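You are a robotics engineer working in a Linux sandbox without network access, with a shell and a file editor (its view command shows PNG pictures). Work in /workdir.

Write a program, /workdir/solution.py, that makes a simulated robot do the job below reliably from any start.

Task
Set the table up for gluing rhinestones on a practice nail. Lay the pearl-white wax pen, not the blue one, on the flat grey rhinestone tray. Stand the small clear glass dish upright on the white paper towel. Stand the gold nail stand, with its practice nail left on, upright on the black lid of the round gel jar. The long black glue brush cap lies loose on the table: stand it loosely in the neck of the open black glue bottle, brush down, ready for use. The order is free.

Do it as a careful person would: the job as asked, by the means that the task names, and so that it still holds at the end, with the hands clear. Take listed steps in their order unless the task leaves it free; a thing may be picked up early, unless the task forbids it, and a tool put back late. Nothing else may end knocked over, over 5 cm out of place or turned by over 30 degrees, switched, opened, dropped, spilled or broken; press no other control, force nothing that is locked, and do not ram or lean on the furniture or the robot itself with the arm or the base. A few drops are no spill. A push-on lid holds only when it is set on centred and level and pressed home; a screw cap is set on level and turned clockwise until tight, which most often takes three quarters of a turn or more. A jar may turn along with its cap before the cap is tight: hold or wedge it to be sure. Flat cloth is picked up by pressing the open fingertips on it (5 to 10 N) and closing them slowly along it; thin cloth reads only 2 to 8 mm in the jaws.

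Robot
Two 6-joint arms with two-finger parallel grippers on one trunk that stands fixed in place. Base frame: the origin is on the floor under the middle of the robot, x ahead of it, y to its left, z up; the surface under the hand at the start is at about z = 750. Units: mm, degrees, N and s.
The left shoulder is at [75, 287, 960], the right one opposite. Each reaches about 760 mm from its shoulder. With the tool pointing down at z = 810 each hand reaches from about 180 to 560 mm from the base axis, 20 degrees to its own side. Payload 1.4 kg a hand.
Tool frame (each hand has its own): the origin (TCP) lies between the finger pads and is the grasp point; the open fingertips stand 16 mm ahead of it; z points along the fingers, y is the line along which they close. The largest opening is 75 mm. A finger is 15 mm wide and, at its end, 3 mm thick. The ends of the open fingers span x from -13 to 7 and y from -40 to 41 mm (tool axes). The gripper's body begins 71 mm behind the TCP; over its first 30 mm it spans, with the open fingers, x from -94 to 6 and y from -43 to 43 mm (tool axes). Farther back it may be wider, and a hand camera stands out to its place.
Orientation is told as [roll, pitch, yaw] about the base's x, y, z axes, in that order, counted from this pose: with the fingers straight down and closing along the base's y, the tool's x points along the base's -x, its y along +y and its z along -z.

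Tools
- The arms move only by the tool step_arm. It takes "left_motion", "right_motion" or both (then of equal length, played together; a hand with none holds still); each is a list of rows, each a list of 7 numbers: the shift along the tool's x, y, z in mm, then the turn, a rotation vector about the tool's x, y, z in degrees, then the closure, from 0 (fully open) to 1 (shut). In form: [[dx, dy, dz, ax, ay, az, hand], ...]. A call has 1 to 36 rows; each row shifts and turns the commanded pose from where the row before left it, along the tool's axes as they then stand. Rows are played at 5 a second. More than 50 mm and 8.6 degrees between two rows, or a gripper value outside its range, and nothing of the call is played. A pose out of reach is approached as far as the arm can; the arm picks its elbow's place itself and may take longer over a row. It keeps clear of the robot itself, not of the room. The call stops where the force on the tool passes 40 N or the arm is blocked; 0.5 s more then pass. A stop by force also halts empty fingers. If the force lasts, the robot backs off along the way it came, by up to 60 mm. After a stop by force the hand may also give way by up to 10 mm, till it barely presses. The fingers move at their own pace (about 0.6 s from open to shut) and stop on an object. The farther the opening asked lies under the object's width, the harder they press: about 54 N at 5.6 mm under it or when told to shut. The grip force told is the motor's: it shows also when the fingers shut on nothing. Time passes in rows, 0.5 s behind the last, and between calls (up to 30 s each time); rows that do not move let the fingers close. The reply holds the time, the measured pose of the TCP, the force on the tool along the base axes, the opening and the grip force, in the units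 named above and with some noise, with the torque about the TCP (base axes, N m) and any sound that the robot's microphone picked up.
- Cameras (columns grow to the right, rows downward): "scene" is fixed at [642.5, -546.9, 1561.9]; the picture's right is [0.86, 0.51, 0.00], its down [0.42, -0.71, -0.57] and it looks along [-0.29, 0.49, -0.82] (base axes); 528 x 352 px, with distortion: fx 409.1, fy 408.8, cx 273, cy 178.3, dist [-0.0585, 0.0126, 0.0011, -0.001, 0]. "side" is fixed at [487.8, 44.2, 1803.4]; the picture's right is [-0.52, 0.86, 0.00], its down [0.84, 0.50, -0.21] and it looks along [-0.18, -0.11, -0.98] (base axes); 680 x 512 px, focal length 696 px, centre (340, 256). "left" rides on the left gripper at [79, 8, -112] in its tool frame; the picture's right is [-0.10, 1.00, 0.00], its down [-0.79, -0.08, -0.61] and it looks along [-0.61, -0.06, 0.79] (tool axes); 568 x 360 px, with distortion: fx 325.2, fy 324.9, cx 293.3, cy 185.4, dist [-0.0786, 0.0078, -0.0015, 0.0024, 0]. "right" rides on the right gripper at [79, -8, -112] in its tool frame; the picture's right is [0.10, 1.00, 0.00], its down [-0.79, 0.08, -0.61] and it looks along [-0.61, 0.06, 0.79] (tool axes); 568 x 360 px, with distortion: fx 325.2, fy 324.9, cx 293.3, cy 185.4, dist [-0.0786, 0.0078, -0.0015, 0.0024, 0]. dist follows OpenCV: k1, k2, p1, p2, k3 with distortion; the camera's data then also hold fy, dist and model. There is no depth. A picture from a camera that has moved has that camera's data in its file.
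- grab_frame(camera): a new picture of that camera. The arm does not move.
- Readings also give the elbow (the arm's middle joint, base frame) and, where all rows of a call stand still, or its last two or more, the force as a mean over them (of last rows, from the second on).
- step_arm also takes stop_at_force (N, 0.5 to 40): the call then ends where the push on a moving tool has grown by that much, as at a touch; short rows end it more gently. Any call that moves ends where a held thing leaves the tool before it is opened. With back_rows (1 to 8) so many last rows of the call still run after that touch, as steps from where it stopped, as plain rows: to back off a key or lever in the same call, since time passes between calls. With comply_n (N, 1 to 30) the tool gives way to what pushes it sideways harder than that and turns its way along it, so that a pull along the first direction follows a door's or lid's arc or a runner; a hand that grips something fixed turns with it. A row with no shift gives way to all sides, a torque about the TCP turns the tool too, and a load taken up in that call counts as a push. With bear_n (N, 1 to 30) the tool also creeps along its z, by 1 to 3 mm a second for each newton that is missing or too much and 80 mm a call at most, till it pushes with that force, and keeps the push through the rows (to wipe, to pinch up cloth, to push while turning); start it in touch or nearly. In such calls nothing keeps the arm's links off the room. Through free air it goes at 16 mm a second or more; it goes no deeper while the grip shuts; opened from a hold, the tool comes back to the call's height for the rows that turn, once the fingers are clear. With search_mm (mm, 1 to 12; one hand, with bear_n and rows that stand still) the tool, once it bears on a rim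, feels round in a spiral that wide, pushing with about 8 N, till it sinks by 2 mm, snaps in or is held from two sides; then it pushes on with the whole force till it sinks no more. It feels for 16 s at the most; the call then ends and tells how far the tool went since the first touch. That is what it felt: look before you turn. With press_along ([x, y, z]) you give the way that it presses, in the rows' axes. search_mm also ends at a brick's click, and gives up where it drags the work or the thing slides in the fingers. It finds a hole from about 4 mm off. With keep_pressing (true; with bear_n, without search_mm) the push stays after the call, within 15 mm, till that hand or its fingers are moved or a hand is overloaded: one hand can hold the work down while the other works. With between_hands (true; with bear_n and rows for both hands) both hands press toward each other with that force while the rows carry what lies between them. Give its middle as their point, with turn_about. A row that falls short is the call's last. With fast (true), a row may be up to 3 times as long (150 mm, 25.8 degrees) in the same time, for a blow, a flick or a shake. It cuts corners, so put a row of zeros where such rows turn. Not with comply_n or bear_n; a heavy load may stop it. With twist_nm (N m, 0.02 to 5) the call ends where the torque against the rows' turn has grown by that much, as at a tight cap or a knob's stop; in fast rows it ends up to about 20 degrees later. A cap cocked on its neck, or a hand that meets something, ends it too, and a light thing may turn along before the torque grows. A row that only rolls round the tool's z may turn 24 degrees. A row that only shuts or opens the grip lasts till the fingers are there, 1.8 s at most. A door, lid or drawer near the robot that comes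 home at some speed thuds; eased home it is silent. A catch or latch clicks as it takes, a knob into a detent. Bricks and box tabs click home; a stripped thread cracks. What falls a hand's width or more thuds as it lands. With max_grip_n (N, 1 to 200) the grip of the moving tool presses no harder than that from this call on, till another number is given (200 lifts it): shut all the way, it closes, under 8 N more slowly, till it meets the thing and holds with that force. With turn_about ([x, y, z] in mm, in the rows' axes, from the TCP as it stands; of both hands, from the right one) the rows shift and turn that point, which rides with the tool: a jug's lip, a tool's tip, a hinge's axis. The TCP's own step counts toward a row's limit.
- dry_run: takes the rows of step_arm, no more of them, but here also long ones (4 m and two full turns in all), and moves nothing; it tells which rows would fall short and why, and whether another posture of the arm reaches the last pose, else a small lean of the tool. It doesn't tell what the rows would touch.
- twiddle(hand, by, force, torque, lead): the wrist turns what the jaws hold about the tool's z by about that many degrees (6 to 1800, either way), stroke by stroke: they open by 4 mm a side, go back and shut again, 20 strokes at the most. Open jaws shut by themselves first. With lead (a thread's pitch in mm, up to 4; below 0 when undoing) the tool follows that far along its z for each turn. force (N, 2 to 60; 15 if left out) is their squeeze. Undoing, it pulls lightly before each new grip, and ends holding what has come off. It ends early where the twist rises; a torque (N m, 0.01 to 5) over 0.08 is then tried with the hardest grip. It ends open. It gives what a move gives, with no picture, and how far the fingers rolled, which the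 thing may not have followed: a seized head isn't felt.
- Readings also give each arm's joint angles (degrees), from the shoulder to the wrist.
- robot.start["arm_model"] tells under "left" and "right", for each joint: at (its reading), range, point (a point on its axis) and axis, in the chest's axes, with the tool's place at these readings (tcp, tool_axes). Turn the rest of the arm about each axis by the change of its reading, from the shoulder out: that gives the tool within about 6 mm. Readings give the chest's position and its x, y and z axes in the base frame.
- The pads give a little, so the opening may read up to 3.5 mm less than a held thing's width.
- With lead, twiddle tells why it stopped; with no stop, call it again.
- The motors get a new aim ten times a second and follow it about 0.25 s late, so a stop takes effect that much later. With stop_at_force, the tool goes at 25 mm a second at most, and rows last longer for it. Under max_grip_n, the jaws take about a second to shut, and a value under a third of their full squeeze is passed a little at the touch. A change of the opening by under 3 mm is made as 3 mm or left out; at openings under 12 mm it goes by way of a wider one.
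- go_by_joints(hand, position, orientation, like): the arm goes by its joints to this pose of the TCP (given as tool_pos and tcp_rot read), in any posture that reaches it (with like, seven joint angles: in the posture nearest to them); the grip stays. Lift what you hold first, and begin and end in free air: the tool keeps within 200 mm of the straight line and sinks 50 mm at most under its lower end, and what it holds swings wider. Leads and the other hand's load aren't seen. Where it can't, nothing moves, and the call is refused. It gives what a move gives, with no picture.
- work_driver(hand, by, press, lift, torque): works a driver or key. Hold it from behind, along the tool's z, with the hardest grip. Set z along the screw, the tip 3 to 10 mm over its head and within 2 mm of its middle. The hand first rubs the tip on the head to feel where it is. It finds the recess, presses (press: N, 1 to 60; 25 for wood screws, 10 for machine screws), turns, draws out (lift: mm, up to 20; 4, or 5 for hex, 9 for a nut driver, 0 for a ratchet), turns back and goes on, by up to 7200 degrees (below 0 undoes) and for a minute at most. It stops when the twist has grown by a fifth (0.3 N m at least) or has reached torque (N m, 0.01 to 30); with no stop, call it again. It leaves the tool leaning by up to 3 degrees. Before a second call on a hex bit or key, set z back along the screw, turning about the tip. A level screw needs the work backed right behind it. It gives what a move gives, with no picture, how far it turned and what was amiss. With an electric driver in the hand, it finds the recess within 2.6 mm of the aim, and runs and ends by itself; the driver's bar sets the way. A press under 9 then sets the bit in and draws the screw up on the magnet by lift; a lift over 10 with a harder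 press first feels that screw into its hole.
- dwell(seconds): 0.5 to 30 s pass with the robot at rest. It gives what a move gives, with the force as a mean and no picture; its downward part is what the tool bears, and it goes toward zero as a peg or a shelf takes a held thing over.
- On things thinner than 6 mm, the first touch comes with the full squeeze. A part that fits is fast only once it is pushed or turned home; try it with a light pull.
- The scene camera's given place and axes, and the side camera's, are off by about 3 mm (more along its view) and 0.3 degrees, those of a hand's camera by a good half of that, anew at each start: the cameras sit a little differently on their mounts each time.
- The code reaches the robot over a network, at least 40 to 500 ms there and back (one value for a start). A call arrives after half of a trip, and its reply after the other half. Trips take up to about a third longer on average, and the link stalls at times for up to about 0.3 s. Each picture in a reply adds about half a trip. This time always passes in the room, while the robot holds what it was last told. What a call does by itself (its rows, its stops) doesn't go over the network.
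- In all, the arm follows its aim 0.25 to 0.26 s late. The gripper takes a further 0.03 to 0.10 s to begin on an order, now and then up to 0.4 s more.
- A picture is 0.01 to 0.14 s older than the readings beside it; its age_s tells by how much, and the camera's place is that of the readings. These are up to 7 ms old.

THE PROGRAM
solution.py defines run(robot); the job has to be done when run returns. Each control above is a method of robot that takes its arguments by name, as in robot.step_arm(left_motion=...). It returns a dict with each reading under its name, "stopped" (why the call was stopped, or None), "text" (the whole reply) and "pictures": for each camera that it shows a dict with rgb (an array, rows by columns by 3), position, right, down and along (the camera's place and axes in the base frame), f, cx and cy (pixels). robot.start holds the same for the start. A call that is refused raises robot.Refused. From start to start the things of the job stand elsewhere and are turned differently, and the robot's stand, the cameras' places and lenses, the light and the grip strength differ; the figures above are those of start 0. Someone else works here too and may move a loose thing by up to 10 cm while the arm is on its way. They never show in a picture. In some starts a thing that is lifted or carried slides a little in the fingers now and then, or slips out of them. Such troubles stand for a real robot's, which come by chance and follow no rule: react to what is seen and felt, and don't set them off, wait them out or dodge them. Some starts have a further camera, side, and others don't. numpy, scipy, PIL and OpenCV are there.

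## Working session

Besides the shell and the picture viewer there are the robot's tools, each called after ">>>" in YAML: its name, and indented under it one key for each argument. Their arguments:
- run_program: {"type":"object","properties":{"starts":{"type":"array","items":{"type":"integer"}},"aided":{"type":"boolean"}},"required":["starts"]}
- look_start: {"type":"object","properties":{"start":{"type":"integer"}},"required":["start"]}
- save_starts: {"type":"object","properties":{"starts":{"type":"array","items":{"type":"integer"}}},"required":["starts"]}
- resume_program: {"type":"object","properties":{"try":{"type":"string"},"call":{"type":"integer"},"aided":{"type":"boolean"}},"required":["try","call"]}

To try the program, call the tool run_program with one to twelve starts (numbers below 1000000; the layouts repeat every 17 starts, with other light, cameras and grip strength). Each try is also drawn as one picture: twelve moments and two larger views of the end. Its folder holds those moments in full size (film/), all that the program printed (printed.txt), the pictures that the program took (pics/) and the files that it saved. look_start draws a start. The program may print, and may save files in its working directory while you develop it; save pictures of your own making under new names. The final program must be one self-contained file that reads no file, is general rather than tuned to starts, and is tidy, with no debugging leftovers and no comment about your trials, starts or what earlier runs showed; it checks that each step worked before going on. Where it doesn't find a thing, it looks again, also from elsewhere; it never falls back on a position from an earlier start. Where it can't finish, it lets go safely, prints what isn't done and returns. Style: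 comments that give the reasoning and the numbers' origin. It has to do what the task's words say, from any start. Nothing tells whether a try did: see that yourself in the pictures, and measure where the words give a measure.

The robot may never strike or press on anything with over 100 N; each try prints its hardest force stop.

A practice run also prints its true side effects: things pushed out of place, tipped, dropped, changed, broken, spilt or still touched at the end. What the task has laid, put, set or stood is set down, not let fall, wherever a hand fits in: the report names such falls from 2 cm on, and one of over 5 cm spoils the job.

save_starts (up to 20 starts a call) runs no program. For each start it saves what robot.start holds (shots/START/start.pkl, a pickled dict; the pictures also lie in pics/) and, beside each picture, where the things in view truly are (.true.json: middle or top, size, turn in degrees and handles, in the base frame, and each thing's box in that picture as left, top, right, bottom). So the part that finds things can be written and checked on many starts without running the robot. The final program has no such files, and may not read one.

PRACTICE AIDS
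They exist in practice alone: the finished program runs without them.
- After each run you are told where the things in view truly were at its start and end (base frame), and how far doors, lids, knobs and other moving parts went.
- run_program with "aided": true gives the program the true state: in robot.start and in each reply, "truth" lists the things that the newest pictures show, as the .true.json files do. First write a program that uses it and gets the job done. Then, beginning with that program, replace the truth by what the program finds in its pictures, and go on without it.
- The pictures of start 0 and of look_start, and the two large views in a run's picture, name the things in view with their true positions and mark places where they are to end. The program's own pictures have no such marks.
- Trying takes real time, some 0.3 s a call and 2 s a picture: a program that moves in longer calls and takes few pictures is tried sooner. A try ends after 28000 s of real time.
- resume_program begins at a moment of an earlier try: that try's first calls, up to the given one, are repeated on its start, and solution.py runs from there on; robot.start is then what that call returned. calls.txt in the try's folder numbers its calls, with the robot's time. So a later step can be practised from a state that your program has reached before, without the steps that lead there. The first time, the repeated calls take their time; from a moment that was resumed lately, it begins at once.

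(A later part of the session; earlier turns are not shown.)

```bash
cd /workdir && ls && wc -l src/*.py && cat build.sh && cat src/a_core.py
```

```text
build.sh
dev
pics
runs
shots
solution.py
src
start0
v
  448 src/a_core.py
  269 src/b_things.py
  220 src/c_arm.py
  485 src/d_job.py
   24 src/e_run.py
 1446 total
#!/bin/bash
# usage: build.sh [experiment file]; without one, the final program
cd /workdir
if [ -n "$1" ]; then cat src/*.py dev/harness.py "$1" > solution.py; else cat src/*.py | grep -v '^ *\(note\|snap\)(' > solution.py; fi
python -m py_compile solution.py && wc -l solution.py; rm -rf __pycache__
import copy
import heapq
from contextlib import suppress
from itertools import islice

import cv2
import numpy as np
from scipy.optimize import minimize
from scipy.spatial import ConvexHull, cKDTree
from scipy.spatial.transform import Rotation

TABLE = 750.0                       # height of the table top; defines the height of the world frame
UP = np.array([0.0, 0.0, 1.0])
DOWN = np.diag([-1.0, 1.0, -1.0])   # tool axes with the fingers straight down, closing along y


# ---------------------------------------------------------------------------------------------
# Geometry. A pose is a 4 x 4 matrix; lengths are in mm and angles in degrees.
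# ---------------------------------------------------------------------------------------------

def unit(v):
    return v / (np.linalg.norm(v, axis=-1, keepdims=True) + 1e-12)


def turn(rotvec):
    return cv2.Rodrigues(np.radians(np.asarray(rotvec, float)))[0]


def turn_of(rot):
    return Rotation.from_matrix(rot).as_rotvec(degrees=True)


def pose(position, rot):
    m = np.eye(4)
    m[:3, :3], m[:3, 3] = rot, position
    return m


def apply(m, points):
    return np.asarray(points, float) @ m[:3, :3].T + m[:3, 3]


def nudged(m, delta):
    """The pose shifted by delta[:3] and turned about its own origin by delta[3:] (world axes)."""
    return pose(m[:3, 3] + delta[:3], turn(delta[3:]) @ m[:3, :3])


def raised(m, height):
    return pose(m[:3, 3] + height * UP, m[:3, :3])


def backed(m, distance):
    """The tool pose drawn back along the fingers."""
    return pose(m[:3, 3] - distance * m[:3, 2], m[:3, :3])


def gap(a, b):
    """The nudge that takes pose b to pose a."""
    return np.r_[a[:3, 3] - b[:3, 3], turn_of(a[:3, :3] @ b[:3, :3].T)]


def attitude(heading, tilt=0.0, roll=0.0):
    """Tool axes for a hand that faces `heading`, its fingers tilted that way from straight down."""
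    return turn([0, 0, heading]) @ turn([0, -tilt, 0]) @ turn([roll, 0, 0]) @ DOWN


def angles_of(rot):
    """The heading, tilt and roll of these tool axes."""
    return Rotation.from_matrix(rot @ DOWN).as_euler("ZYX", degrees=True) * [1, -1, 1]


def level(heading):
    return np.array([np.cos(np.radians(heading)), np.sin(np.radians(heading)), 0.0])


def bearing(v):
    return np.degrees(np.arctan2(v[1], v[0]))


def wrap(angle, period=360.0):
    return (angle + period / 2) % period - period / 2


def box(xs, ys, zs):
    return np.array([[x, y, z] for x in xs for y in ys for z in zs], float)


def skin(pieces, pitch):
    """Points about a pitch apart all over the surface of convex pieces."""
    points = []
    for piece in pieces:
        for a, b, c in piece[ConvexHull(piece).simplices]:
            count = int(np.linalg.norm([b - a, c - b, a - c], axis=1).max() / pitch) + 1
            i, j = np.divide(np.tril_indices(count + 1), count)
            points.append(a + np.outer(i, b - a) + np.outer(j, c - b))
    points = np.concatenate(points)
    return points[np.unique((points / pitch).round(), axis=0, return_index=True)[1]]


# ---------------------------------------------------------------------------------------------
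# Kinematics, and the difference between what the motors read and where the hand truly is.
# ---------------------------------------------------------------------------------------------

JOINTS = [0, 1, 3, 4, 5, 6]         # the third of the seven readings is a dummy


class Chain:
    """One arm's kinematics from the robot's own model, with an error model learnt in the run."""

    # The errors: joint zeros, base shift, tool shift, base tilt, tool turn and joint gains (degrees
    # per 100 degrees). The wrist carries most of the manual's 2 to 6 degrees, and the base shift
    # goes with it. The means are the arms' sag, from calibrating them against the table.
    MEAN = np.r_[0, 0.7, 0, 0, 0, 0, 0, 0, -3, 0, 0, -2, 0, -1.15, 0, 0, 0, -0.5, 0, -0.5, -1, -0.9, 0]
    SPREAD = np.r_[0.7, 0.7, 0.7, 4, 3, 3, [25] * 3, [2] * 3, [0.3] * 2, [0.3] * 3, [0.4] * 6]

    def __init__(self, start, side):
        model = start["arm_model"][side]
        chest = pose(start["chest position"], np.transpose(start["chest axes"]))
        self.home = np.array(model["at"])[JOINTS]
        self.points = apply(chest, np.array(model["point"])[JOINTS])
        self.axes = unit(np.array(model["axis"])[JOINTS] @ chest[:3, :3].T)
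        axes = Rotation.from_matrix(np.transpose(model["tool_axes"])).as_matrix()
        self.tool = chest @ pose(model["tcp"], axes)
        # Stay off the stops by more than the joints' lag, and well off the stretched elbow.
        self.low, self.high = np.array(model["range"])[JOINTS].T + [[5, 5, 25, 5, 8, 6], [-5, -5, -15, -5, -8, -6]]
        self.error = self.MEAN.copy()
        self.information = np.diag(self.SPREAD ** -2.0)

    def links(self, q):
        """The tool's pose, and a point and the axis of each joint."""
        m, points, axes = np.eye(4), [], []
        for point, axis, angle in zip(self.points, self.axes, q - self.home):
            points.append(apply(m, point))
            axes.append(m[:3, :3] @ axis)
            rot = turn(axis * angle)
            m = m @ pose(point - rot @ point, rot)
        return m @ self.tool, np.array(points), np.array(axes)

    def read(self, q):
        """The pose that the robot reads at these joint angles."""
        return self.links(q)[0]

    def true(self, q, error=None):
        """The pose that the tool truly has at these readings."""
        e = self.error if error is None else error
        m = self.read(q + e[:6] + e[17:] * (q - self.home) / 100) @ pose(e[9:12], turn(e[14:17]))
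        base, lean = self.points[0], turn([e[12], e[13], 0])
        return pose(base - lean @ base + e[6:9], lean) @ m

    def sensitivity(self, q, mount):
        """How the pose of something mounted on the tool changes with each error (6 rows)."""
        here = self.true(q) @ mount
        steps = 0.01 * np.eye(len(self.error))
        return np.transpose([gap(self.true(q, self.error + s) @ mount, here) for s in steps]) / 0.01

    def solve(self, goal, q, forward=None, bounded=True):
        """Joint readings, found from q on, that put the tool at goal; and the miss in mm."""
        forward = forward or self.true
        weight = np.array([1, 1, 1, 3, 3, 3.0])     # a degree counts as 3 mm
        for _ in range(40):
            miss = gap(goal, forward(q)) * weight
            tool, points, axes = self.links(q)
            jacobian = np.vstack([np.radians(np.cross(axes, tool[:3, 3] - points)).T, axes.T])
            jacobian *= weight[:, None]
            step = np.linalg.solve(jacobian.T @ jacobian + 0.01 * np.eye(6), jacobian.T @ miss)
            new = q + step * min(1.0, 20 / (np.abs(step).max() + 1e-9))
            new = np.clip(new, self.low, self.high) if bounded else new
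            q, moved = new, np.abs(new - q).max()
            if moved < 0.005:
                break
        return q, np.linalg.norm(miss)


# ---------------------------------------------------------------------------------------------
# Pictures.
# ---------------------------------------------------------------------------------------------

# Outline of the finger on the +y side, in tool axes with y counted from its gripping face: two
# convex pieces (slim tip, thick root), measured from the hand cameras' pictures.
FINGER = [np.array([[6, 0, 16.5], [6, 3, 16.5], [-3, 0, 16.5], [-3, 3, 16.5],
                    [6, 0, -10], [6, 8, -10], [-27, 0, -10], [-27, 8, -10]]),
          np.array([[6, 0, -10], [6, 8, -10], [-27, 0, -10], [-27, 8, -10], [6, 3, -50], [6, 25, -50],
                    [6, 3, -68], [6, 26, -68], [-70, 0, -68], [-70, 26, -68]])]
RAIL = box((-60, 7), (-45, 45), (-80, -59))
# The gripper's body and the wrist behind it, the camera's housing and the bracket that carries it.
HOUSING = [box((-94, 6), (-45, 45), (-190, -71)), box((57, 103), (-30, 30), (-138, -92)),
           box((6, 57), (-18, 18), (-138, -105))]


def finger_pieces(opening):
    return [(piece + [0, opening / 2, 0]) * [1, side, 1] for side in (-1, 1) for piece in FINGER]


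def sample(image, uv):
    """Bilinear look-up at any array of pixel positions; NaN outside the picture."""
    flat = np.clip(uv.reshape(-1, 2), -9, 9999).astype(np.float32)
    count = len(flat)
    flat = np.pad(flat, ((0, -count % 1024), (0, 0))).reshape(-1, 1024, 2)
    values = cv2.remap(image, flat, None, cv2.INTER_LINEAR, borderValue=(np.nan,) * 4)
    return values.reshape(-1, *image.shape[2:])[:count].reshape(uv.shape[:-1] + image.shape[2:])


class View:
    """An undistorted hand-camera picture with the camera's pose (x right, y down, z ahead)."""

    BORDER = 16     # pixels added all round, to hold the corners that undistorting pushes out

    def __init__(self, picture, side, q, opening, mount, tool):
        self.side, self.q, self.opening, self.mount = side, q, opening, mount
        self.pose = tool @ mount
        given = np.array([[picture["f"], 0, picture["cx"]],
                          [0, picture.get("fy", picture["f"]), picture["cy"]], [0, 0, 1.0]])
        self.lens = given + self.BORDER * np.array([[0, 0, 1], [0, 0, 1], [0, 0, 0]])
        size = tuple(np.array(picture["rgb"].shape[1::-1]) + 2 * self.BORDER)
        distortion = np.array(picture.get("dist", np.zeros(5)), float)
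        maps = cv2.initUndistortRectifyMap(given, distortion, None, self.lens, size, cv2.CV_32FC1)
        self.rgb = cv2.remap(picture["rgb"], *maps, cv2.INTER_CUBIC, borderMode=cv2.BORDER_REPLICATE)
        self.clear = cv2.remap(np.ones(picture["rgb"].shape[:2], np.uint8), *maps, cv2.INTER_NEAREST) > 0
        self.clear = self.without(tool, finger_pieces(opening) + [RAIL]).clear
        self.cache = {}

    @property
    def eye(self):
        return self.pose[:3, 3]

    @property
    def tool(self):
        return self.pose @ np.linalg.inv(self.mount)

    def project(self, points):
        local = (np.asarray(points, float) - self.eye) @ self.pose[:3, :3]
        return (local / np.maximum(local[..., 2:], 1.0)) @ self.lens[:2].T

    def rays(self, uv):
        return np.c_[uv, np.ones(len(uv))] @ np.linalg.inv(self.lens).T @ self.pose[:3, :3].T

    def without(self, at, pieces, margin=3):
        """A copy that leaves out what these convex pieces cover at that pose, and a margin in pixels."""
        view, mask = copy.copy(self), np.zeros(self.clear.shape, np.uint8)
        for piece in pieces:
            hull = cv2.convexHull(np.clip(self.project(apply(at, piece)), -5000, 5000).round().astype(np.int32))
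            cv2.polylines(cv2.fillConvexPoly(mask, hull, 1), [hull], True, 1, 2 * margin)
        view.clear, view.cache = self.clear & (mask == 0), {}
        return view

    def wood(self):
        """Pixels with the orange-brown of the table, under any of the cameras' colour casts."""
        r, g, b = cv2.split(cv2.GaussianBlur(self.rgb.astype(np.float32), (0, 0), 1.0) + 1)
        return (self.clear & (g > 0.5 * r) & (g < 0.92 * r) & (b > 0.36 * g) & (b < 0.88 * g)
                & (r > 50) & (g < 235))

    def flatten(self, image, pitch, height=TABLE, border=0.0):
        """The image as it falls on a level plane: rows run along x and columns along y of AREA."""
        corner = np.r_[AREA[0], height] - self.eye
        grid = self.lens @ self.pose[:3, :3].T @ np.transpose([[0, pitch, 0], [pitch, 0, 0], corner])
        rows, columns = ((AREA[1] - AREA[0]) / pitch).astype(int)
        flat = cv2.warpPerspective(image, grid, (columns, rows), borderValue=(border,) * 4,
                                   flags=cv2.INTER_LINEAR | cv2.WARP_INVERSE_MAP)
        behind = np.add.outer(np.arange(rows) * grid[2, 1], np.arange(columns) * grid[2, 0]) < 1 - grid[2, 2]
        flat[behind] = border
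        return flat


# ---------------------------------------------------------------------------------------------
# The table's wood grain as the reference for the cameras' true poses.
# ---------------------------------------------------------------------------------------------

AREA = np.array([[150.0, -580.0], [760.0, 620.0]])      # all of the table that the hands can reach


def grain(view):
    """The view's wood grain on a 1 mm grid with its contrast evened out, and a weight for each cell."""
    bright = np.log(view.rgb[..., 1].astype(np.float32) + 0.5 * view.rgb[..., 0] + 10).astype(np.float32)
    wood = cv2.erode(view.wood().astype(np.float32), np.ones((3, 3)))
    x, y = (np.arange(AREA[0, k], AREA[1, k], dtype=np.float32) - view.eye[k] for k in (0, 1))
    height = view.eye[2] - TABLE
    pixel = (np.add.outer(x * x, y * y) + height ** 2) / (height * view.lens[0, 0])     # its length, mm
    mask = ((view.flatten(wood, 1.0) > 0.99) & (pixel < 2.6)).astype(np.float32)

    def smooth(image, sigma):
        return cv2.GaussianBlur(image * mask, (0, 0), sigma) / (cv2.GaussianBlur(mask, (0, 0), sigma) + 1e-4)

    flat = view.flatten(bright, 1.0)
    band = smooth(flat, 1.0) - smooth(flat, 5.0)        # drops pixel noise, and shadows and sheen
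    band *= mask / np.sqrt(smooth(band * band, 4.0) + 0.008 ** 2)
    return band, (mask / np.maximum(pixel, 0.8) ** 2).astype(np.float32)


def match_grain(a, b, reach):
    """Places (n x 2 x 2) of 40 mm patches of grain a and where they lie, within reach, in grain b."""
    half, pairs = 20, []
    edge = half + reach
    cover = np.minimum(*(cv2.blur((g[1] > 0).astype(np.float32), (2 * half, 2 * half)) for g in (a, b)))
    for i, j in np.argwhere(cover[edge:-edge:half, edge:-edge:half] > 0.5) * half + edge:
        patch = np.s_[i - half:i + half, j - half:j + half]
        fit = cv2.matchTemplate(b[0][i - edge:i + edge, j - edge:j + edge], a[0][patch], cv2.TM_CCORR_NORMED)
        u, v = np.unravel_index(fit.argmax(), fit.shape)
        if fit[u, v] < 0.35 or min(u, v) == 0 or max(u, v) == 2 * reach:
            continue
        s = fit[u - 1:u + 2, v - 1:v + 2]               # a parabola through the peak refines it
        mixed = (s[0, 0] + s[2, 2] - s[0, 2] - s[2, 0]) / 4
        bend = -np.array([[s[0, 1] + s[2, 1] - 2 * s[1, 1], mixed], [mixed, s[1, 0] + s[1, 2] - 2 * s[1, 1]]])
        if np.linalg.eigvalsh(bend)[0] > 1e-3:
            fine = np.linalg.solve(bend, [(s[2, 1] - s[0, 1]) / 2, (s[1, 2] - s[1, 0]) / 2])
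            place = AREA[0] + [i - half, j - half] + np.argwhere(a[1][patch] > 0).mean(0)
            pairs.append([place, place + [u - reach, v - reach] + np.clip(fine, -1, 1)])
    pairs = np.array(pairs, np.float32).reshape(-1, 2, 2)
    if len(pairs) < 8:
        return pairs[:0]
    agree = cv2.findHomography(pairs[:, 0], pairs[:, 1], cv2.RANSAC, 2.0)[1].ravel() > 0
    return pairs[agree] if agree.sum() >= max(8, 0.3 * len(pairs)) else pairs[:0]


def sight_lines(camera, places):
    """Places on the table as directions in the camera's own axes, which a new pose doesn't change."""
    return (np.c_[places, np.full(len(places), TABLE)] - camera[:3, 3]) @ camera[:3, :3]


def footfalls(view, lines):
    """Where sight lines meet the table."""
    rays = lines @ view.pose[:3, :3].T
    return view.eye[:2] + rays[:, :2] * (TABLE - view.eye[2]) / rays[:, 2:]


def slides(view, places):
    """How the footfalls at these places move with a nudge of the camera (n x 2 x 6)."""
    rays = np.c_[places, np.full(len(places), TABLE)] - view.eye
    moves = np.concatenate([np.broadcast_to(np.eye(3), (len(rays), 3, 3)),
                            np.radians(np.cross(np.eye(3), rays[:, None]))], 1)
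    return (moves[..., :2] - moves[..., 2:] * (rays[:, :2] / rays[:, 2:])[:, None]).transpose(0, 2, 1)


class TableMap:
    """Builds a map of the grain from a survey, then locates each new picture on it."""

    MATCH = 0.7                                         # scatter of a patch match, mm
    PLAY = np.array([0.6, 0.6, 0.5, 0.1, 0.1, 0.12])    # what the error model leaves open, mm and degrees

    def __init__(self, chains):
        self.chains, self.views, self.ties = chains, [], {}
        self.total = self.weight = 0

    def add(self, view):
        """Take a survey picture in: tie it to the earlier ones and adjust them all."""
        self.views.append(view)
        self.tie(len(self.views) - 1, 20)
        self.adjust()

    def grain_of(self, index):
        view = self.views[index]
        if np.abs(gap(view.pose, view.cache.get("drawn at", np.eye(4)))).max() > 0.3:
            view.cache.update({"grain": grain(view), "drawn at": view.pose})
        return view.cache["grain"]

    def tie(self, i, reach):
        """Match picture i with the five others that share the most table with it."""
        masks = [view.flatten(view.wood().astype(np.float32), 8.0) for view in self.views]
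        shared = [(masks[i] * mask).sum() * (j != i) for j, mask in enumerate(masks)]
        for j in np.argsort(shared)[::-1][:min(5, len(shared) - 1)]:
            pairs = match_grain(self.grain_of(i), self.grain_of(j), reach)
            self.ties.pop((j, i), None)
            if len(pairs):
                self.ties[i, j] = [sight_lines(self.views[k].cache["drawn at"], pairs[:, n])
                                   for n, k in enumerate((i, j))]

    def adjust(self):
        """Bundle adjustment of the survey's camera poses together with both arms' errors."""
        count, size = len(self.views), len(Chain.SPREAD)
        at = {side: 6 * count + k * size + np.arange(size) for k, side in enumerate(self.chains)}
        for scale in (8, 3, 1, 1, 1):                   # outliers are shut out step by step
            normal = np.zeros((6 * count + 2 * size,) * 2)
            pull = np.zeros(len(normal))

            def observe(index, jacobian, miss, weight):
                jacobian = jacobian * weight[:, None]
                normal[np.ix_(index, index)] += jacobian.T @ jacobian
                pull[index] -= jacobian.T @ (miss * weight)

            for (i, j), lines in self.ties.items():
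                a, b = footfalls(self.views[i], lines[0]), footfalls(self.views[j], lines[1])
                # Both slides are taken at one place, or shrinking the whole scene would seem to help.
                da, db = (slides(self.views[k], (a + b) / 2) for k in (i, j))
                weight = 1 / np.hypot(scale * self.MATCH, np.linalg.norm(a - b, axis=1))
                observe(np.r_[6 * i:6 * i + 6, 6 * j:6 * j + 6], np.dstack([da, -db]).reshape(-1, 12),
                        (a - b).ravel(), np.repeat(weight, 2))
            for i, view in enumerate(self.views):
                chain = self.chains[view.side]
                observe(np.r_[6 * i:6 * i + 6, at[view.side]],
                        np.c_[np.eye(6), -chain.sensitivity(view.q, view.mount)],
                        gap(view.pose, chain.true(view.q) @ view.mount), 1 / self.PLAY)
            for side, chain in self.chains.items():
                observe(at[side], np.eye(size), chain.error - Chain.MEAN, 1 / Chain.SPREAD)
                # The fingertips lie within some millimetres of their reading: that anchors the map.
                observe(at[side], chain.sensitivity(chain.home, np.eye(4))[:3],
                        gap(chain.true(chain.home), chain.read(chain.home))[:3], np.full(3, 1 / 4))
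            covariance = np.linalg.inv(normal)
            step = covariance @ pull
            for i, view in enumerate(self.views):
                view.pose = nudged(view.pose, step[6 * i:6 * i + 6])
            for side, chain in self.chains.items():
                chain.error = chain.error + step[at[side]]
                chain.information = np.linalg.inv(covariance[np.ix_(at[side], at[side])])

    def finish(self):
        """Match all survey pictures once more at their adjusted poses, and fuse them into the map."""
        self.ties = {}
        for i in range(len(self.views)):
            self.tie(i, 8)
        self.adjust()
        tied = {k for pair in self.ties for k in pair}
        self.views = [view for k, view in enumerate(self.views) if k in tied]
        for view in self.views:
            view.cache.clear()
            self.draw(grain(view))

    def draw(self, piece):
        self.total, self.weight = self.total + piece[0] * piece[1], self.weight + piece[1]

    def locate(self, view):
        """Refine a new picture's pose on the map and learn from it. Tells whether that worked."""
        chain, assumed = self.chains[view.side], view.pose
        expected = chain.true(view.q) @ view.mount
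        known = self.total / (self.weight + 1e-3), self.weight
        sensitivity = chain.sensitivity(view.q, view.mount)
        spread = sensitivity @ np.linalg.solve(chain.information, sensitivity.T)
        prior = np.linalg.inv(spread + np.diag((2 * self.PLAY) ** 2))
        for reach in (12, 4):
            piece = grain(view)
            pairs = match_grain(piece, known, reach)
            if not len(pairs):
                view.pose = assumed
                return False
            lines = sight_lines(view.pose, pairs[:, 0])
            for scale in (4, 2, 1, 1):
                miss = footfalls(view, lines) - pairs[:, 1]
                weight = np.repeat(1 / np.hypot(scale * self.MATCH, np.linalg.norm(miss, axis=1)), 2)
                jacobian = slides(view, pairs[:, 1]).reshape(-1, 6) * weight[:, None]
                seen = jacobian.T @ jacobian
                pull = jacobian.T @ (miss.ravel() * weight) + prior @ gap(view.pose, expected)
                view.pose = nudged(view.pose, -np.linalg.solve(seen + prior, pull))
            if np.median(np.linalg.norm(pairs[:, 0] - pairs[:, 1], axis=1)) < 1.0:
                break
        trust = np.linalg.inv(np.linalg.inv(seen + 1e-3 * np.eye(6)) + np.diag(self.PLAY ** 2))
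        chain.information = chain.information + sensitivity.T @ trust @ sensitivity
        chain.error = chain.error + np.linalg.solve(chain.information,
                                                    sensitivity.T @ trust @ gap(view.pose, expected))
        self.draw(grain(view))
        return True
```

```bash
cd /workdir && cat src/b_things.py
```

```text
# ---------------------------------------------------------------------------------------------
# Colours. They are judged against the wood nearby, which takes out the light and the camera's cast.
# ---------------------------------------------------------------------------------------------

def tones(view):
    """Log brightness, blueness and greenness of each pixel, less those of the wood around it."""
    r, g, b = cv2.split(np.log(cv2.GaussianBlur(view.rgb.astype(np.float32), (0, 0), 0.6) + 6))
    wood = cv2.erode(view.wood().astype(np.float32), np.ones((5, 5)))
    tone = np.dstack([g, b - r, g - (r + b) / 2, np.ones_like(g)])
    around = cv2.resize(tone * wood[..., None], None, fx=1 / 8, fy=1 / 8, interpolation=cv2.INTER_AREA)
    around = cv2.GaussianBlur(around, (0, 0), 4) + 0.01 * around.mean((0, 1)) + 1e-9
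    return cv2.split(tone[..., :3] - cv2.resize(around[..., :3] / around[..., 3:], g.shape[::-1]))


def likeness(view, colour):
    """How much each pixel is of that colour, 0 to 1; NaN where the hand is in the way.

    Each limit lies half way between the wood (0, 0, 0) and the thing as measured in pictures:
    white (0.5, 0.45, 0), grey (0.2, 0.5, -0.05), black (-1.3, 0.4, -0.05), the glossy lid
    (-0.5, 0.55, -0.05), gold (0.3, -0.2, 0.15). The pink cushion has a greenness under -0.15.
    """
    if not view.cache:
        bright, blue, green = tones(view)

        def over(value, limit, softness):
            return 0.5 + 0.5 * np.tanh((value - limit) / softness)

        neutral = over(blue, 0.18, 0.1) * over(green, -0.13, 0.04)
        glare = over(view.rgb[..., 1].astype(np.float32), 238, 6)      # clipped, so brighter than it reads
        ridge = cv2.morphologyEx(bright + blue / 2, cv2.MORPH_TOPHAT, np.ones((11, 11)))
        images = {"pale": neutral * over(bright, -0.3, 0.15),
                  "white": neutral * np.maximum(over(bright - blue, -0.2, 0.2), glare),
                  "grey": neutral * over(bright, -0.4, 0.15) * over(blue - bright, 0.1, 0.15) * (1 - glare),
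                  "streak": over(ridge, 0.12, 0.07) * over(blue, 0.08, 0.08),
                  "black": over(-bright, 0.6, 0.25),
                  "dark": np.maximum(over(-bright, 0.7, 0.2), over(blue, 0.25, 0.1) * over(-bright, 0.15, 0.15)),
                  "gold": over(green, 0.06, 0.04),
                  "wood": over(-abs(blue), -0.17, 0.05) * over(-abs(green), -0.05, 0.02) * over(bright, -0.8, 0.2)}
        view.cache = {name: np.where(view.clear, image, np.nan).astype(np.float16) for name, image in images.items()}
    return view.cache[colour].astype(np.float32)


# ---------------------------------------------------------------------------------------------
# The things of the job: convex pieces, each with its colour (None: too changeable to be of use).
# ---------------------------------------------------------------------------------------------

def lathe(colour, *profile, lying=False):
    """A round body through (place along the axis, radius) pairs; the axis is z, or x if it lies."""
    around = np.linspace(0, 2 * np.pi, 24, endpoint=False)
    rings = [np.c_[r * np.cos(around), r * np.sin(around), np.full(24, s)] for s, r in profile]
    return [(colour, np.roll(np.r_[a, b], int(lying), 1)) for a, b in zip(rings, rings[1:])]


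def slab(colour, length, width, height):
    return [(colour, box((-0.5, 0.5), (-0.5, 0.5), (0, 1)) * [length, width, height])]


def stencil(pieces, project, shape, colour):
    """A mask of where pieces of that colour (or all of them) show; later pieces cover earlier ones."""
    mask = np.zeros(shape, np.uint8)
    for own, points in pieces:
        hull = cv2.convexHull(np.clip(project(points) * 16, -1e6, 1e6).astype(np.int32))
        cv2.fillConvexPoly(mask, hull, int(colour in (own, "all")), shift=4)
    return mask


class Thing:
    """A thing's shape and its pose as last seen."""

    def __init__(self, name, pieces, heights, limit, period=None, rest=0.0):
        self.name, self.pieces, self.pose, self.seen = name, pieces, None, False
        self.heights = heights      # of the cross-sections by which it is searched for
        self.limit = limit          # quality of fit between its own and that of what looks most like it
        self.period = period        # the turn on the table after which it looks the same; None if round
        self.rest = rest            # height of its origin over what it rests on
        self.shape = [points for _, points in pieces]
        self.points, self.skin = np.concatenate(self.shape), skin(self.shape, 3.0)
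        self.colours = sorted({colour for colour, _ in pieces if colour})

    @property
    def place(self):
        return self.pose[:3, 3]

    def resting(self, x, y, yaw):
        return pose([x, y, TABLE + self.rest], turn([0, 0, yaw]))

    def candidates(self, views, near, count=3):
        """The likeliest poses on the table, each with the share of bare wood around it.

        The thing's cross-sections are slid over the views' fused top view at their heights.
        """
        pitch, size = 2.0, 101
        layers = []
        for height in self.heights:
            cut = [(c, p) for c, p in self.pieces if p[:, 2].min() <= height - self.rest <= p[:, 2].max()]
            layers += [(cut, c, fuse(views, c, pitch, TABLE + height)) for c in {c for c, _ in cut if c}]
        wood = np.minimum(3 * fuse(views, "wood", pitch, TABLE), 1)     # few views see behind a thing
        best, best_yaw, best_free = np.full((3, *wood.shape), -9.0)
        for yaw in np.arange(0, self.period or 1, 4):
            def drawn(pieces, colour="all", margin=0):
                axes = turn([0, 0, yaw])[[1, 0]].T / pitch
                mask = stencil(pieces, lambda p: p @ axes + size // 2, (size, size), colour)
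                return cv2.dilate(mask, np.ones((2 * margin + 1,) * 2)).astype(np.float32)

            score, ring = 0, drawn(self.pieces, margin=5) - drawn(self.pieces, margin=1)
            free = cv2.filter2D(wood, -1, ring / ring.sum(), borderType=cv2.BORDER_CONSTANT)
            free = cv2.dilate(free, np.ones((21, 21)))      # so that the table's edge doesn't push the peak
            for cut, colour, top in layers:
                inside, ring = drawn(cut, colour), drawn(cut, colour, 4) * (1 - drawn(cut, margin=1))
                score += cv2.filter2D(top, -1, inside / inside.sum() - ring / ring.sum()) * free ** 2
            better = score > best
            best[better], best_yaw[better], best_free[better] = score[better], yaw, free[better]
        places = AREA[0] + pitch * np.dstack(np.indices(best.shape))
        likely = plausible(places, near)
        best *= likely
        found = []
        for _ in range(count):
            cell = np.unravel_index(best.argmax(), best.shape)
            found.append((self.resting(*places[cell], best_yaw[cell]), best_free[cell] * likely[cell]))
            best[np.linalg.norm(places - places[cell], axis=2) < max(25, np.ptp(self.points[:, 0]) / 2)] = -9
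        return found

    def best_views(self, views, at):
        """The four views that show most of the thing at that pose from nearby."""
        def remoteness(view):
            shown = np.nan_to_num(sample(view.clear.astype(np.float32), view.project(apply(at, self.points)))).mean()
            return np.linalg.norm(view.eye - at[:3, 3]) / (shown + 0.01) ** 2

        return sorted(views, key=remoteness)[:4]

    def fit(self, views, start):
        """The pose, slid level from start, at which its outline best covers its colours, and how well it does."""
        freedom = np.eye(6)[[0, 1, 5] if self.period else [0, 1]]
        fine, windows = 3, []       # masks are drawn three times as fine as the picture
        for view in self.best_views(views, start):
            outline = view.project(apply(start, self.points))
            scale = view.lens[0, 0] / np.linalg.norm(start[:3, 3] - view.eye)       # pixels a mm
            low = np.maximum(outline.min(0) - 12 * scale, 0)
            high = np.minimum(outline.max(0) + 12 * scale, view.clear.shape[::-1])
            if (high - low).min() > 4:
                grid = np.dstack(np.meshgrid(*(np.arange(a, b, 1 / fine) for a, b in zip(low, high))))
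                windows += [(view, low, scale, colour, sample(likeness(view, colour), grid)) for colour in self.colours]
        votes = [np.nan_to_num(image - 0.5) for *_, image in windows]

        def masks(at, only=None):
            for view, low, _, colour, image in windows:
                yield stencil(self.pieces, lambda p: (view.project(apply(at, p)) - low) * fine, image.shape, only or colour)

        def cost(x):
            at = nudged(start, x @ freedom)
            return 20 * x @ x - sum(cv2.mean(v, m)[0] * cv2.countNonZero(m) for v, m in zip(votes, masks(at)))

        x = np.zeros(len(freedom))
        for stride in (2.5, 0.7):
            simplex = x + stride * np.eye(len(x) + 1, len(x), -1)
            x = minimize(cost, x, method="Nelder-Mead", options={"initial_simplex": simplex, "xatol": 0.08, "fatol": np.inf}).x
        best = nudged(start, x @ freedom)
        # The quality is how much more of the colour there is on the thing than in a 4 mm band round it.
        on, off = {colour: [] for colour in self.colours}, {colour: [] for colour in self.colours}
        for (_, _, scale, colour, image), mask, body in zip(windows, masks(best), masks(best, "all")):
            band = cv2.distanceTransform(1 - mask, cv2.DIST_L2, 3) < 4 * scale * fine
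            on[colour].append(image[(mask > 0) & np.isfinite(image)])
            off[colour].append(image[band & (body == 0) & np.isfinite(image)])

        def share(values):
            values = np.concatenate(values + [[]])
            return values.sum() / (len(values) + 20 * fine ** 2)

        contrasts = [max(share(on[colour]) - share(off[colour]), 0) for colour in self.colours]
        return best, np.prod(contrasts) ** (1 / len(contrasts))

    def edges(self, view, at, freedom):
        """For points all round the outline: how much of an edge the picture shows at each step of a
        quarter pixel across it, and by how many steps each of the nudges moves the point."""
        fine, points = 4, apply(at, self.skin)
        shown = view.project(points)
        low = shown.min(0) - 8
        shape = (fine * (np.ptp(shown, axis=0) + 16)).astype(int)[::-1]
        body, black = (stencil(self.pieces, lambda p: (view.project(apply(at, p)) - low) * fine, shape, colour)
                       for colour in ("all", "black"))
        contour = max(cv2.findContours(body, cv2.RETR_EXTERNAL, cv2.CHAIN_APPROX_NONE)[0], key=len)[:, 0]
        outward = unit((np.roll(contour, -6, 0) - np.roll(contour, 6, 0))[::fine] @ [[0, 1], [-1, 0]])
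        contour = contour[::fine]
        pixels = low + contour / fine
        image = np.where(view.clear[..., None], view.rgb, np.nan).astype(np.float32)
        across = sample(image, pixels[:, None] + outward[:, None] * np.arange(-163, 164)[:, None] / fine)
        rise = across[:, 6:] - across[:, :-6]
        # A black part is darker than what is behind it; the pale stem may be lighter or darker.
        black = black[contour[:, 1], contour[:, 0], None] > 0
        edge = np.where(black, np.maximum(rise.mean(2), 0), abs(rise).mean(2))
        edge /= cv2.dilate(np.nan_to_num(edge), np.ones((1, 21))) + 12      # a clear edge now counts about 1
        edge /= 1 + black * (across[:, :-6].mean(2) / (0.8 * np.nanmedian(image))) ** 4
        seen, edge = np.isfinite(edge[:, 160]), np.nan_to_num(edge - 0.15)  # grain and noise give 0.15
        anchors = self.skin[cKDTree(shown).query(pixels)[1]]
        moves = [view.project(apply(nudged(at, 0.1 * nudge), anchors)) - view.project(apply(at, anchors)) for nudge in freedom]
        return edge, 10 * fine * (np.array(moves) * outward).sum(2).T, seen

    def align(self, sightings, freedom):
        """The nudge that best lays the outline on the pictures' edges, and the share of it that it finds.

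        Each sighting is a view and the pose that the thing should have in it. The rows of freedom
        are likely sizes of the nudge. Unlike fit, this doesn't rely on wood behind the thing.
        """
        edge, moves, seen = map(np.concatenate, zip(*(self.edges(view, at, freedom) for view, at in sightings)))
        random, rows = np.random.default_rng(0), np.arange(len(edge))
        mean, spread = np.zeros(len(freedom)), np.eye(len(freedom))
        for _ in range(20):         # draw many nudges, and close in on the best of them
            tries = random.multivariate_normal(mean, spread, 1500)
            found = edge[rows, np.clip(tries @ moves.T + 160.5, 0, 320).astype(int)]
            best = np.argsort(2 * (tries ** 2).sum(1) - found.sum(1))[:50]
            mean, spread = tries[best].mean(0), 1.5 * np.cov(tries[best].T)
        return mean @ freedom, found[best[0]].sum() / (seen.sum() + 10)

    def confirm(self, views, start):
        """Refine the pose from start, if the thing still shows there. Tells whether it does."""
        found, quality = self.fit(views, start)
        note("confirm", self.name, gap(found, start), quality)
        still = quality > 0.18 and np.linalg.norm(gap(found, start)[:3]) < 8    # bare table gives under 0.1
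        self.pose = found if still else self.pose
        return still

    def find(self, views, taken):
        """Look for the thing on the table: where it was, or else anywhere but at the places taken by others."""
        if self.seen and self.confirm(views, self.resting(*self.place[:2], bearing(self.pose[:3, 0]))):
            return
        best, near, self.seen = self.limit, self.place if self.seen else None, False
        for start, free in self.candidates(views, near):
            found, quality = self.fit(views, start)
            note("  candidate", self.name, found[:2, 3], quality * free)
            if quality * free > best and all(np.linalg.norm((found[:3, 3] - place)[:2]) > 18 for place in taken):
                best, self.pose, self.seen = quality * free, found, True


def plausible(places, near):
    """A weight for finding a thing there: within 100 mm of where it was, or else in front of the robot."""
    middle, reach = ([380, 0], 420) if near is None else (near[:2], 125)
    return np.minimum(1, reach / (np.linalg.norm(places - middle, axis=-1) + 1)) ** 2


def fuse(views, colour, pitch, height):
    """The views' mean likeness to the colour on a level plane, near views counting most."""
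    total, weight = 0, 0.05
    for view in views:
        flat = view.flatten(likeness(view, colour), pitch, height, np.nan)
        x, y = (AREA[0, k] + pitch * np.arange(flat.shape[k]) - view.eye[k] for k in (0, 1))
        near = np.isfinite(flat) * 300 ** 2 / (np.add.outer(x * x, y * y) + (view.eye[2] - height) ** 2)
        total, weight = total + np.nan_to_num(flat) * near, weight + near
    return (total / weight).astype(np.float32)


def make_things():
    """Sizes are measured from close pictures; origins lie under the middle, or on the axis if it lies."""
    return [
        Thing("pen", lathe(None, (-72, 1), (-46, 5), (54, 5), lying=True) + lathe("white", (-42, 3.6), (42, 3.6), lying=True)
              + lathe("white", (54, 4.6), (72, 1), lying=True), [5], 0.38, 360, 5.0),
        Thing("tray", slab("grey", 89, 61, 8), [5], 0.4, 180),
        Thing("dish", lathe(None, (0, 18.5), (28, 20.8)) + lathe("streak", (27, 20.8), (28, 20.8))
              + lathe("pale", (27, 17.3), (28, 17.3)), [27.5], 0.24),
        Thing("towel", slab("white", 120, 110, 1), [1], 0.42, 180),
        Thing("stand", lathe(None, (0, 16), (2.5, 16)) + lathe("gold", (2.5, 16), (6, 6)) + lathe(None, (6, 4.5), (32, 4.5))
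              + lathe(None, (32, 9), (36, 9)), [4], 0.35),
        Thing("jar", lathe(None, (0, 26), (8, 30), (24, 30), (32, 25)) + lathe("dark", (32, 25.5), (45, 25.5)), [40], 0.29),
        Thing("cap", lathe("black", (47.5, 6.8), (46, 7.4), (0, 7.2), (-3.5, 7.7), (-7.2, 9), lying=True)
              + lathe("pale", (-7.2, 1.2), (-37, 1.2), (-47.5, 1.9), lying=True), [8.5], 0.35, 360, 8.5),
        Thing("bottle", lathe("black", (0, 12.4), (5, 12.7), (15, 9), (38, 10.8), (43, 9), (45, 5.8), (56.2, 5.8)),
              [4, 25, 42], 0.55),
    ]
```

```bash
cd /workdir && cat src/c_arm.py
```

```text
# ---------------------------------------------------------------------------------------------
# Moving one arm. Goals are true poses; the commands are the readings that go with them.
# ---------------------------------------------------------------------------------------------

class Setback(Exception):
    """A step didn't go as planned; the message tells what was seen or felt."""


def camera_pose(picture):
    axes = np.transpose([picture["right"], picture["down"], picture["along"]])
    return pose(picture["position"], Rotation.from_matrix(axes).as_matrix())


class Arm:
    WIDEST = 75.0                                       # largest opening of the gripper
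    TRUNK = skin([RAIL] + HOUSING, 7.0)
    FINGER = skin(FINGER, 4.0)
    SLACK = np.array([0.1, 0.7, 0.25, 0.2, 0.1, 0.25])  # how far each joint trails its command, measured
    GAIN = np.array([0.6, 0.6, 0.7, 0.3, 0.3, 0.3])     # share of a miss that one correction takes up

    def __init__(self, robot, side):
        self.robot, self.side, self.outward = robot, side, 1 if side == "left" else -1
        self.chain = Chain(robot.start, side)
        self.q, self.opening, self.drift = self.chain.home, self.WIDEST, np.zeros(6)
        self.load = self.hold = None        # the thing in the hand, and its pose in the tool's frame
        self.other = None                   # the other arm, whose readings come with each reply
        self.take(robot.start)
        self.aim = self.q                   # the joint angles that are commanded
        self.sag = np.zeros(6)              # the part of each joint's lag that is the same both ways
        self.mount = np.linalg.inv(self.chain.read(self.q)) @ camera_pose(robot.start["pictures"][side])

    def take(self, reply):
        rot = Rotation.from_euler("xyz", reply[self.side + "_tcp_rot"], degrees=True).as_matrix() @ DOWN
        near = np.array(reply[self.side + "_joint angles"])[JOINTS]
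        self.q = self.chain.solve(pose(reply[self.side + "_tool_pos"], rot), near, self.chain.read, False)[0]
        self.width = reply[self.side + "_width"]

    def true(self, q):
        return nudged(self.chain.true(q), self.drift)

    @property
    def here(self):
        return self.true(self.q)

    @property
    def empty(self):
        return self.width < 4       # the thinnest load, the pen, reads 9 mm

    def fingers(self, opening):
        return np.concatenate([(self.FINGER + [0, opening / 2, 0]) * [1, side, 1] for side in (-1, 1)])

    @property
    def hand(self):
        return np.r_[self.TRUNK, self.fingers(self.width)]

    def view(self):
        picture = self.robot.grab_frame(camera=self.side)["pictures"][self.side]
        return View(picture, self.side, self.q, self.width, self.mount, self.here)

    def stance(self, m):
        """A pose as position, heading, tilt and roll, the heading within half a turn of the arm's."""
        heading, tilt, roll = angles_of(m[:3, :3])
        azimuth = bearing(m[:3, 3] - self.chain.points[0])
        return np.r_[m[:3, 3], azimuth + wrap(heading - azimuth), tilt, roll]

    def guess(self, goal):
        """Joint angles near enough to the goal for the solver to start from."""
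        azimuth = bearing(goal[:3, 3] - self.chain.points[0])
        twist = wrap(angles_of(goal[:3, :3])[0] - azimuth)
        return np.array([self.outward * -azimuth, 20, 95, 50, 90, self.outward * twist])

    def reaches(self, goal, spare, elbow=0):
        """Whether the arm reaches goal with so many degrees to spare in each joint, and the elbow so bent.

        The stops act on the true angles and the robot's own check on the read ones, so both are tried.
        """
        low, high = self.chain.low + spare, self.chain.high - spare
        solutions = (self.chain.solve(goal, self.guess(goal), forward) for forward in (self.chain.read, self.chain.true))
        return all(miss < 0.5 and q[2] > elbow and np.all((low <= q) & (q <= high)) for q, miss in solutions)

    def way(self, start, goal, step):
        """Evenly spaced poses from start (left out) to goal, a step or a fifth of it in degrees apart."""
        a, b = self.stance(start), self.stance(goal)
        count = int(max(np.linalg.norm((b - a)[:3]) / step, np.abs(b - a)[3:].sum() / (step / 5))) + 1
        return [pose(s[:3], attitude(*s[3:])) for s in np.linspace(a, b, count + 1)[1:]]

    def play(self, aims, rest=2, **options):
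        """Command these joint angles row by row, then rest for so many rows."""
        rows, sent = [], self.aim
        aims = aims + [aims[-1] if aims else self.aim] * rest
        for aim in aims:
            step = np.linalg.inv(self.chain.read(self.aim)) @ self.chain.read(aim)
            rows.append([*map(float, np.r_[step[:3, 3], turn_of(step[:3, :3])]), 1 - self.opening / self.WIDEST])
            self.aim = aim
        for first in range(0, len(rows), 36):
            try:
                reply = self.robot.step_arm(**{self.side + "_motion": rows[first:first + 36]}, **options)
            except self.robot.Refused as refusal:
                self.aim = sent
                raise Setback(f"a motion of the {self.side} arm was refused: {refusal}") from None
            sent = aims[min(first + 36, len(aims)) - 1]
            self.take(reply)
            self.other.take(reply)
            if reply["stopped"] or "out of reach" in reply["text"]:
                self.aim = self.q
                raise Setback(f"the {self.side} arm was stopped: {reply['stopped'] or 'out of reach'}")
            if self.load and self.empty:
                self.aim = sent
                raise Setback(f"the {self.load.name} has slipped out of the fingers")

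    def move(self, *goals, step=32.0, rest=2):
        """Go through the goals in straight lines, or as near to them as the arm reaches.

        Each joint's command is given the lead that overcomes its friction, built up quickly where
        the joint turns round. The lead is capped, so a blocked hand presses with a few newtons only.
        """
        aims, start, q = [], self.q, self.q
        lead = np.clip(self.aim - self.q - self.sag, -self.SLACK - 0.9, self.SLACK + 0.9)
        for goal in goals:
            end = self.chain.read(self.chain.solve(goal, self.guess(goal), self.true)[0])
            for m in self.way(self.chain.read(q), end, step):
                change = self.chain.solve(m, q, self.chain.read)[0] - q
                lead = lead + change * np.clip((self.SLACK - np.sign(change) * lead) / (abs(change) + 1e-9), -0.2, 2)
                q = q + change
                aims.append(q + lead + self.sag)
        self.play(aims, rest)
        # A joint that has slid up to the end of the move shows its true lag.
        slid = (np.sign(change) * (self.q - start) > 0.12) & (rest > 1)
        self.sag = np.clip(self.sag + 0.3 * slid * (self.aim - self.q - np.sign(change) * self.SLACK - self.sag), -1.5, 1.5)

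    def shift(self, delta, point=(0, 0, 0)):
        """Nudge the hand; it turns about that point of the tool."""
        pivot = pose(point, np.eye(3))
        self.move(nudged(self.here @ pivot, np.array(delta, float)) @ np.linalg.inv(pivot), step=2.6)

    def miss(self, goal, point=(0, 0, 0)):
        pivot = pose(point, np.eye(3))
        return gap(goal @ pivot, self.here @ pivot)

    def land(self, goal, point=(0, 0, 0), depth=6.0):
        """Sink toward goal until the hand or its load rests on something; tell how far above goal.

        The force reading is too rough for a touch, but the joints give 2 mm for each newton: the
        hand rests where three steps of 2.5 mm have hardly moved it.
        """
        heights = [np.inf] * 3 + [-self.miss(goal, point)[2]]
        while heights[-4] - heights[-1] > 1.5 and heights[-1] > -depth:
            step = self.miss(goal, point) * self.GAIN
            step[2] = -2.5
            self.shift(step, point)
            heights.append(-self.miss(goal, point)[2])
            note("   land", heights[-1], self.miss(goal, point))
        return heights[-1]

    def grip(self, opening, **options):
        """Work the jaws. That shakes the joints loose, so first drop the lead, or the hand would jump."""
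        self.play([self.q], 1)
        self.opening = opening
        self.play([], 3, **options)


# ---------------------------------------------------------------------------------------------
# Keeping clear of what stands on the table.
# ---------------------------------------------------------------------------------------------

def near_edge(views):
    """The x of the table's edge toward the robot: from there on, a third of each row is wood."""
    wood = sum(view.flatten(view.wood().astype(np.float32), 4.0) > 0.9 for view in views)
    return AREA[0, 0] + 4.0 * np.argmax((wood > 2).mean(1) > 0.3)


def clutter(views, things, edge):
    """Points that fill whatever else stands on the table: the space that no view sees wood through."""
    pitch, masks = 4.0, []
    for view in views:
        known = view.clear
        for thing in things:
            outline = stencil(thing.pieces, lambda p: view.project(apply(thing.pose, p)), known.shape, "all")
            known = known & (cv2.dilate(outline, np.ones((9, 9))) == 0)
        masks.append(np.where(known, view.wood() & (likeness(view, "wood") > 0.5), np.nan).astype(np.float32))
    levels, standing, top = np.arange(2, 90, 6), True, 0
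    for height in levels:
        flat = np.array([view.flatten(mask, pitch, TABLE + height, np.nan) for view, mask in zip(views, masks)])
        wood, seen = (flat > 0.9).sum(0), np.isfinite(flat).sum(0)
        solid = (wood <= seen / 8) & (seen > 1)
        solid[:int((edge + 16 - AREA[0, 0]) / pitch)] = False
        standing &= solid       # higher up, what stands on nothing is only space that no view saw
        top = np.where(standing | (solid & (height < 30)), height, top)
    # Specks, and blots that only hug one of the things, are deep shadows.
    count, blots = cv2.connectedComponents(np.uint8(top > 0))
    outlines = cKDTree(np.concatenate([apply(thing.pose, thing.skin)[:, :2] for thing in things] + [[[0, 0]]]))
    apart = outlines.query(AREA[0] + pitch * np.dstack(np.indices(top.shape)))[0] > 14
    top[np.bincount(blots[apart], minlength=count)[blots] < 4] = 0
    # The polish bottles' copper caps pass for wood, so all that is 32 mm high may be as tall as they are.
    top[cv2.dilate(np.uint8(top >= 32), np.ones((2, 2))) > 0] = levels[-1]
    cells = np.argwhere(top[..., None] >= levels)
    return np.c_[AREA[0] + pitch * cells[:, :2], TABLE + levels[cells[:, 2]]]


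class Room:
    """Tells how far a hand stays from the obstacles."""

    AMPLE = 30.0    # more room than this makes no difference
    # The front of the robot's own stand as dry_run reveals it, and 15 mm for the readings' error.
    STAND = skin([box((120, 180), (-248, 248), (TABLE, 861))], 8.0)

    def __init__(self, points):
        points = np.r_[points, self.STAND]
        self.tree, self.top = cKDTree(points), points[:, 2].max()

    def distance(self, points):
        points = points[points[:, 2] < self.top + self.AMPLE]
        return self.tree.query(points, distance_upper_bound=self.AMPLE)[0].min(initial=self.AMPLE)

    def clearance(self, tool, tips):
        """The room round the hand; tips are the points of its fingers and its load, which may touch the table."""
        trunk = apply(tool, Arm.TRUNK)
        return min(self.distance(np.r_[trunk, apply(tool, tips)]), trunk[:, 2].min() - TABLE)
```

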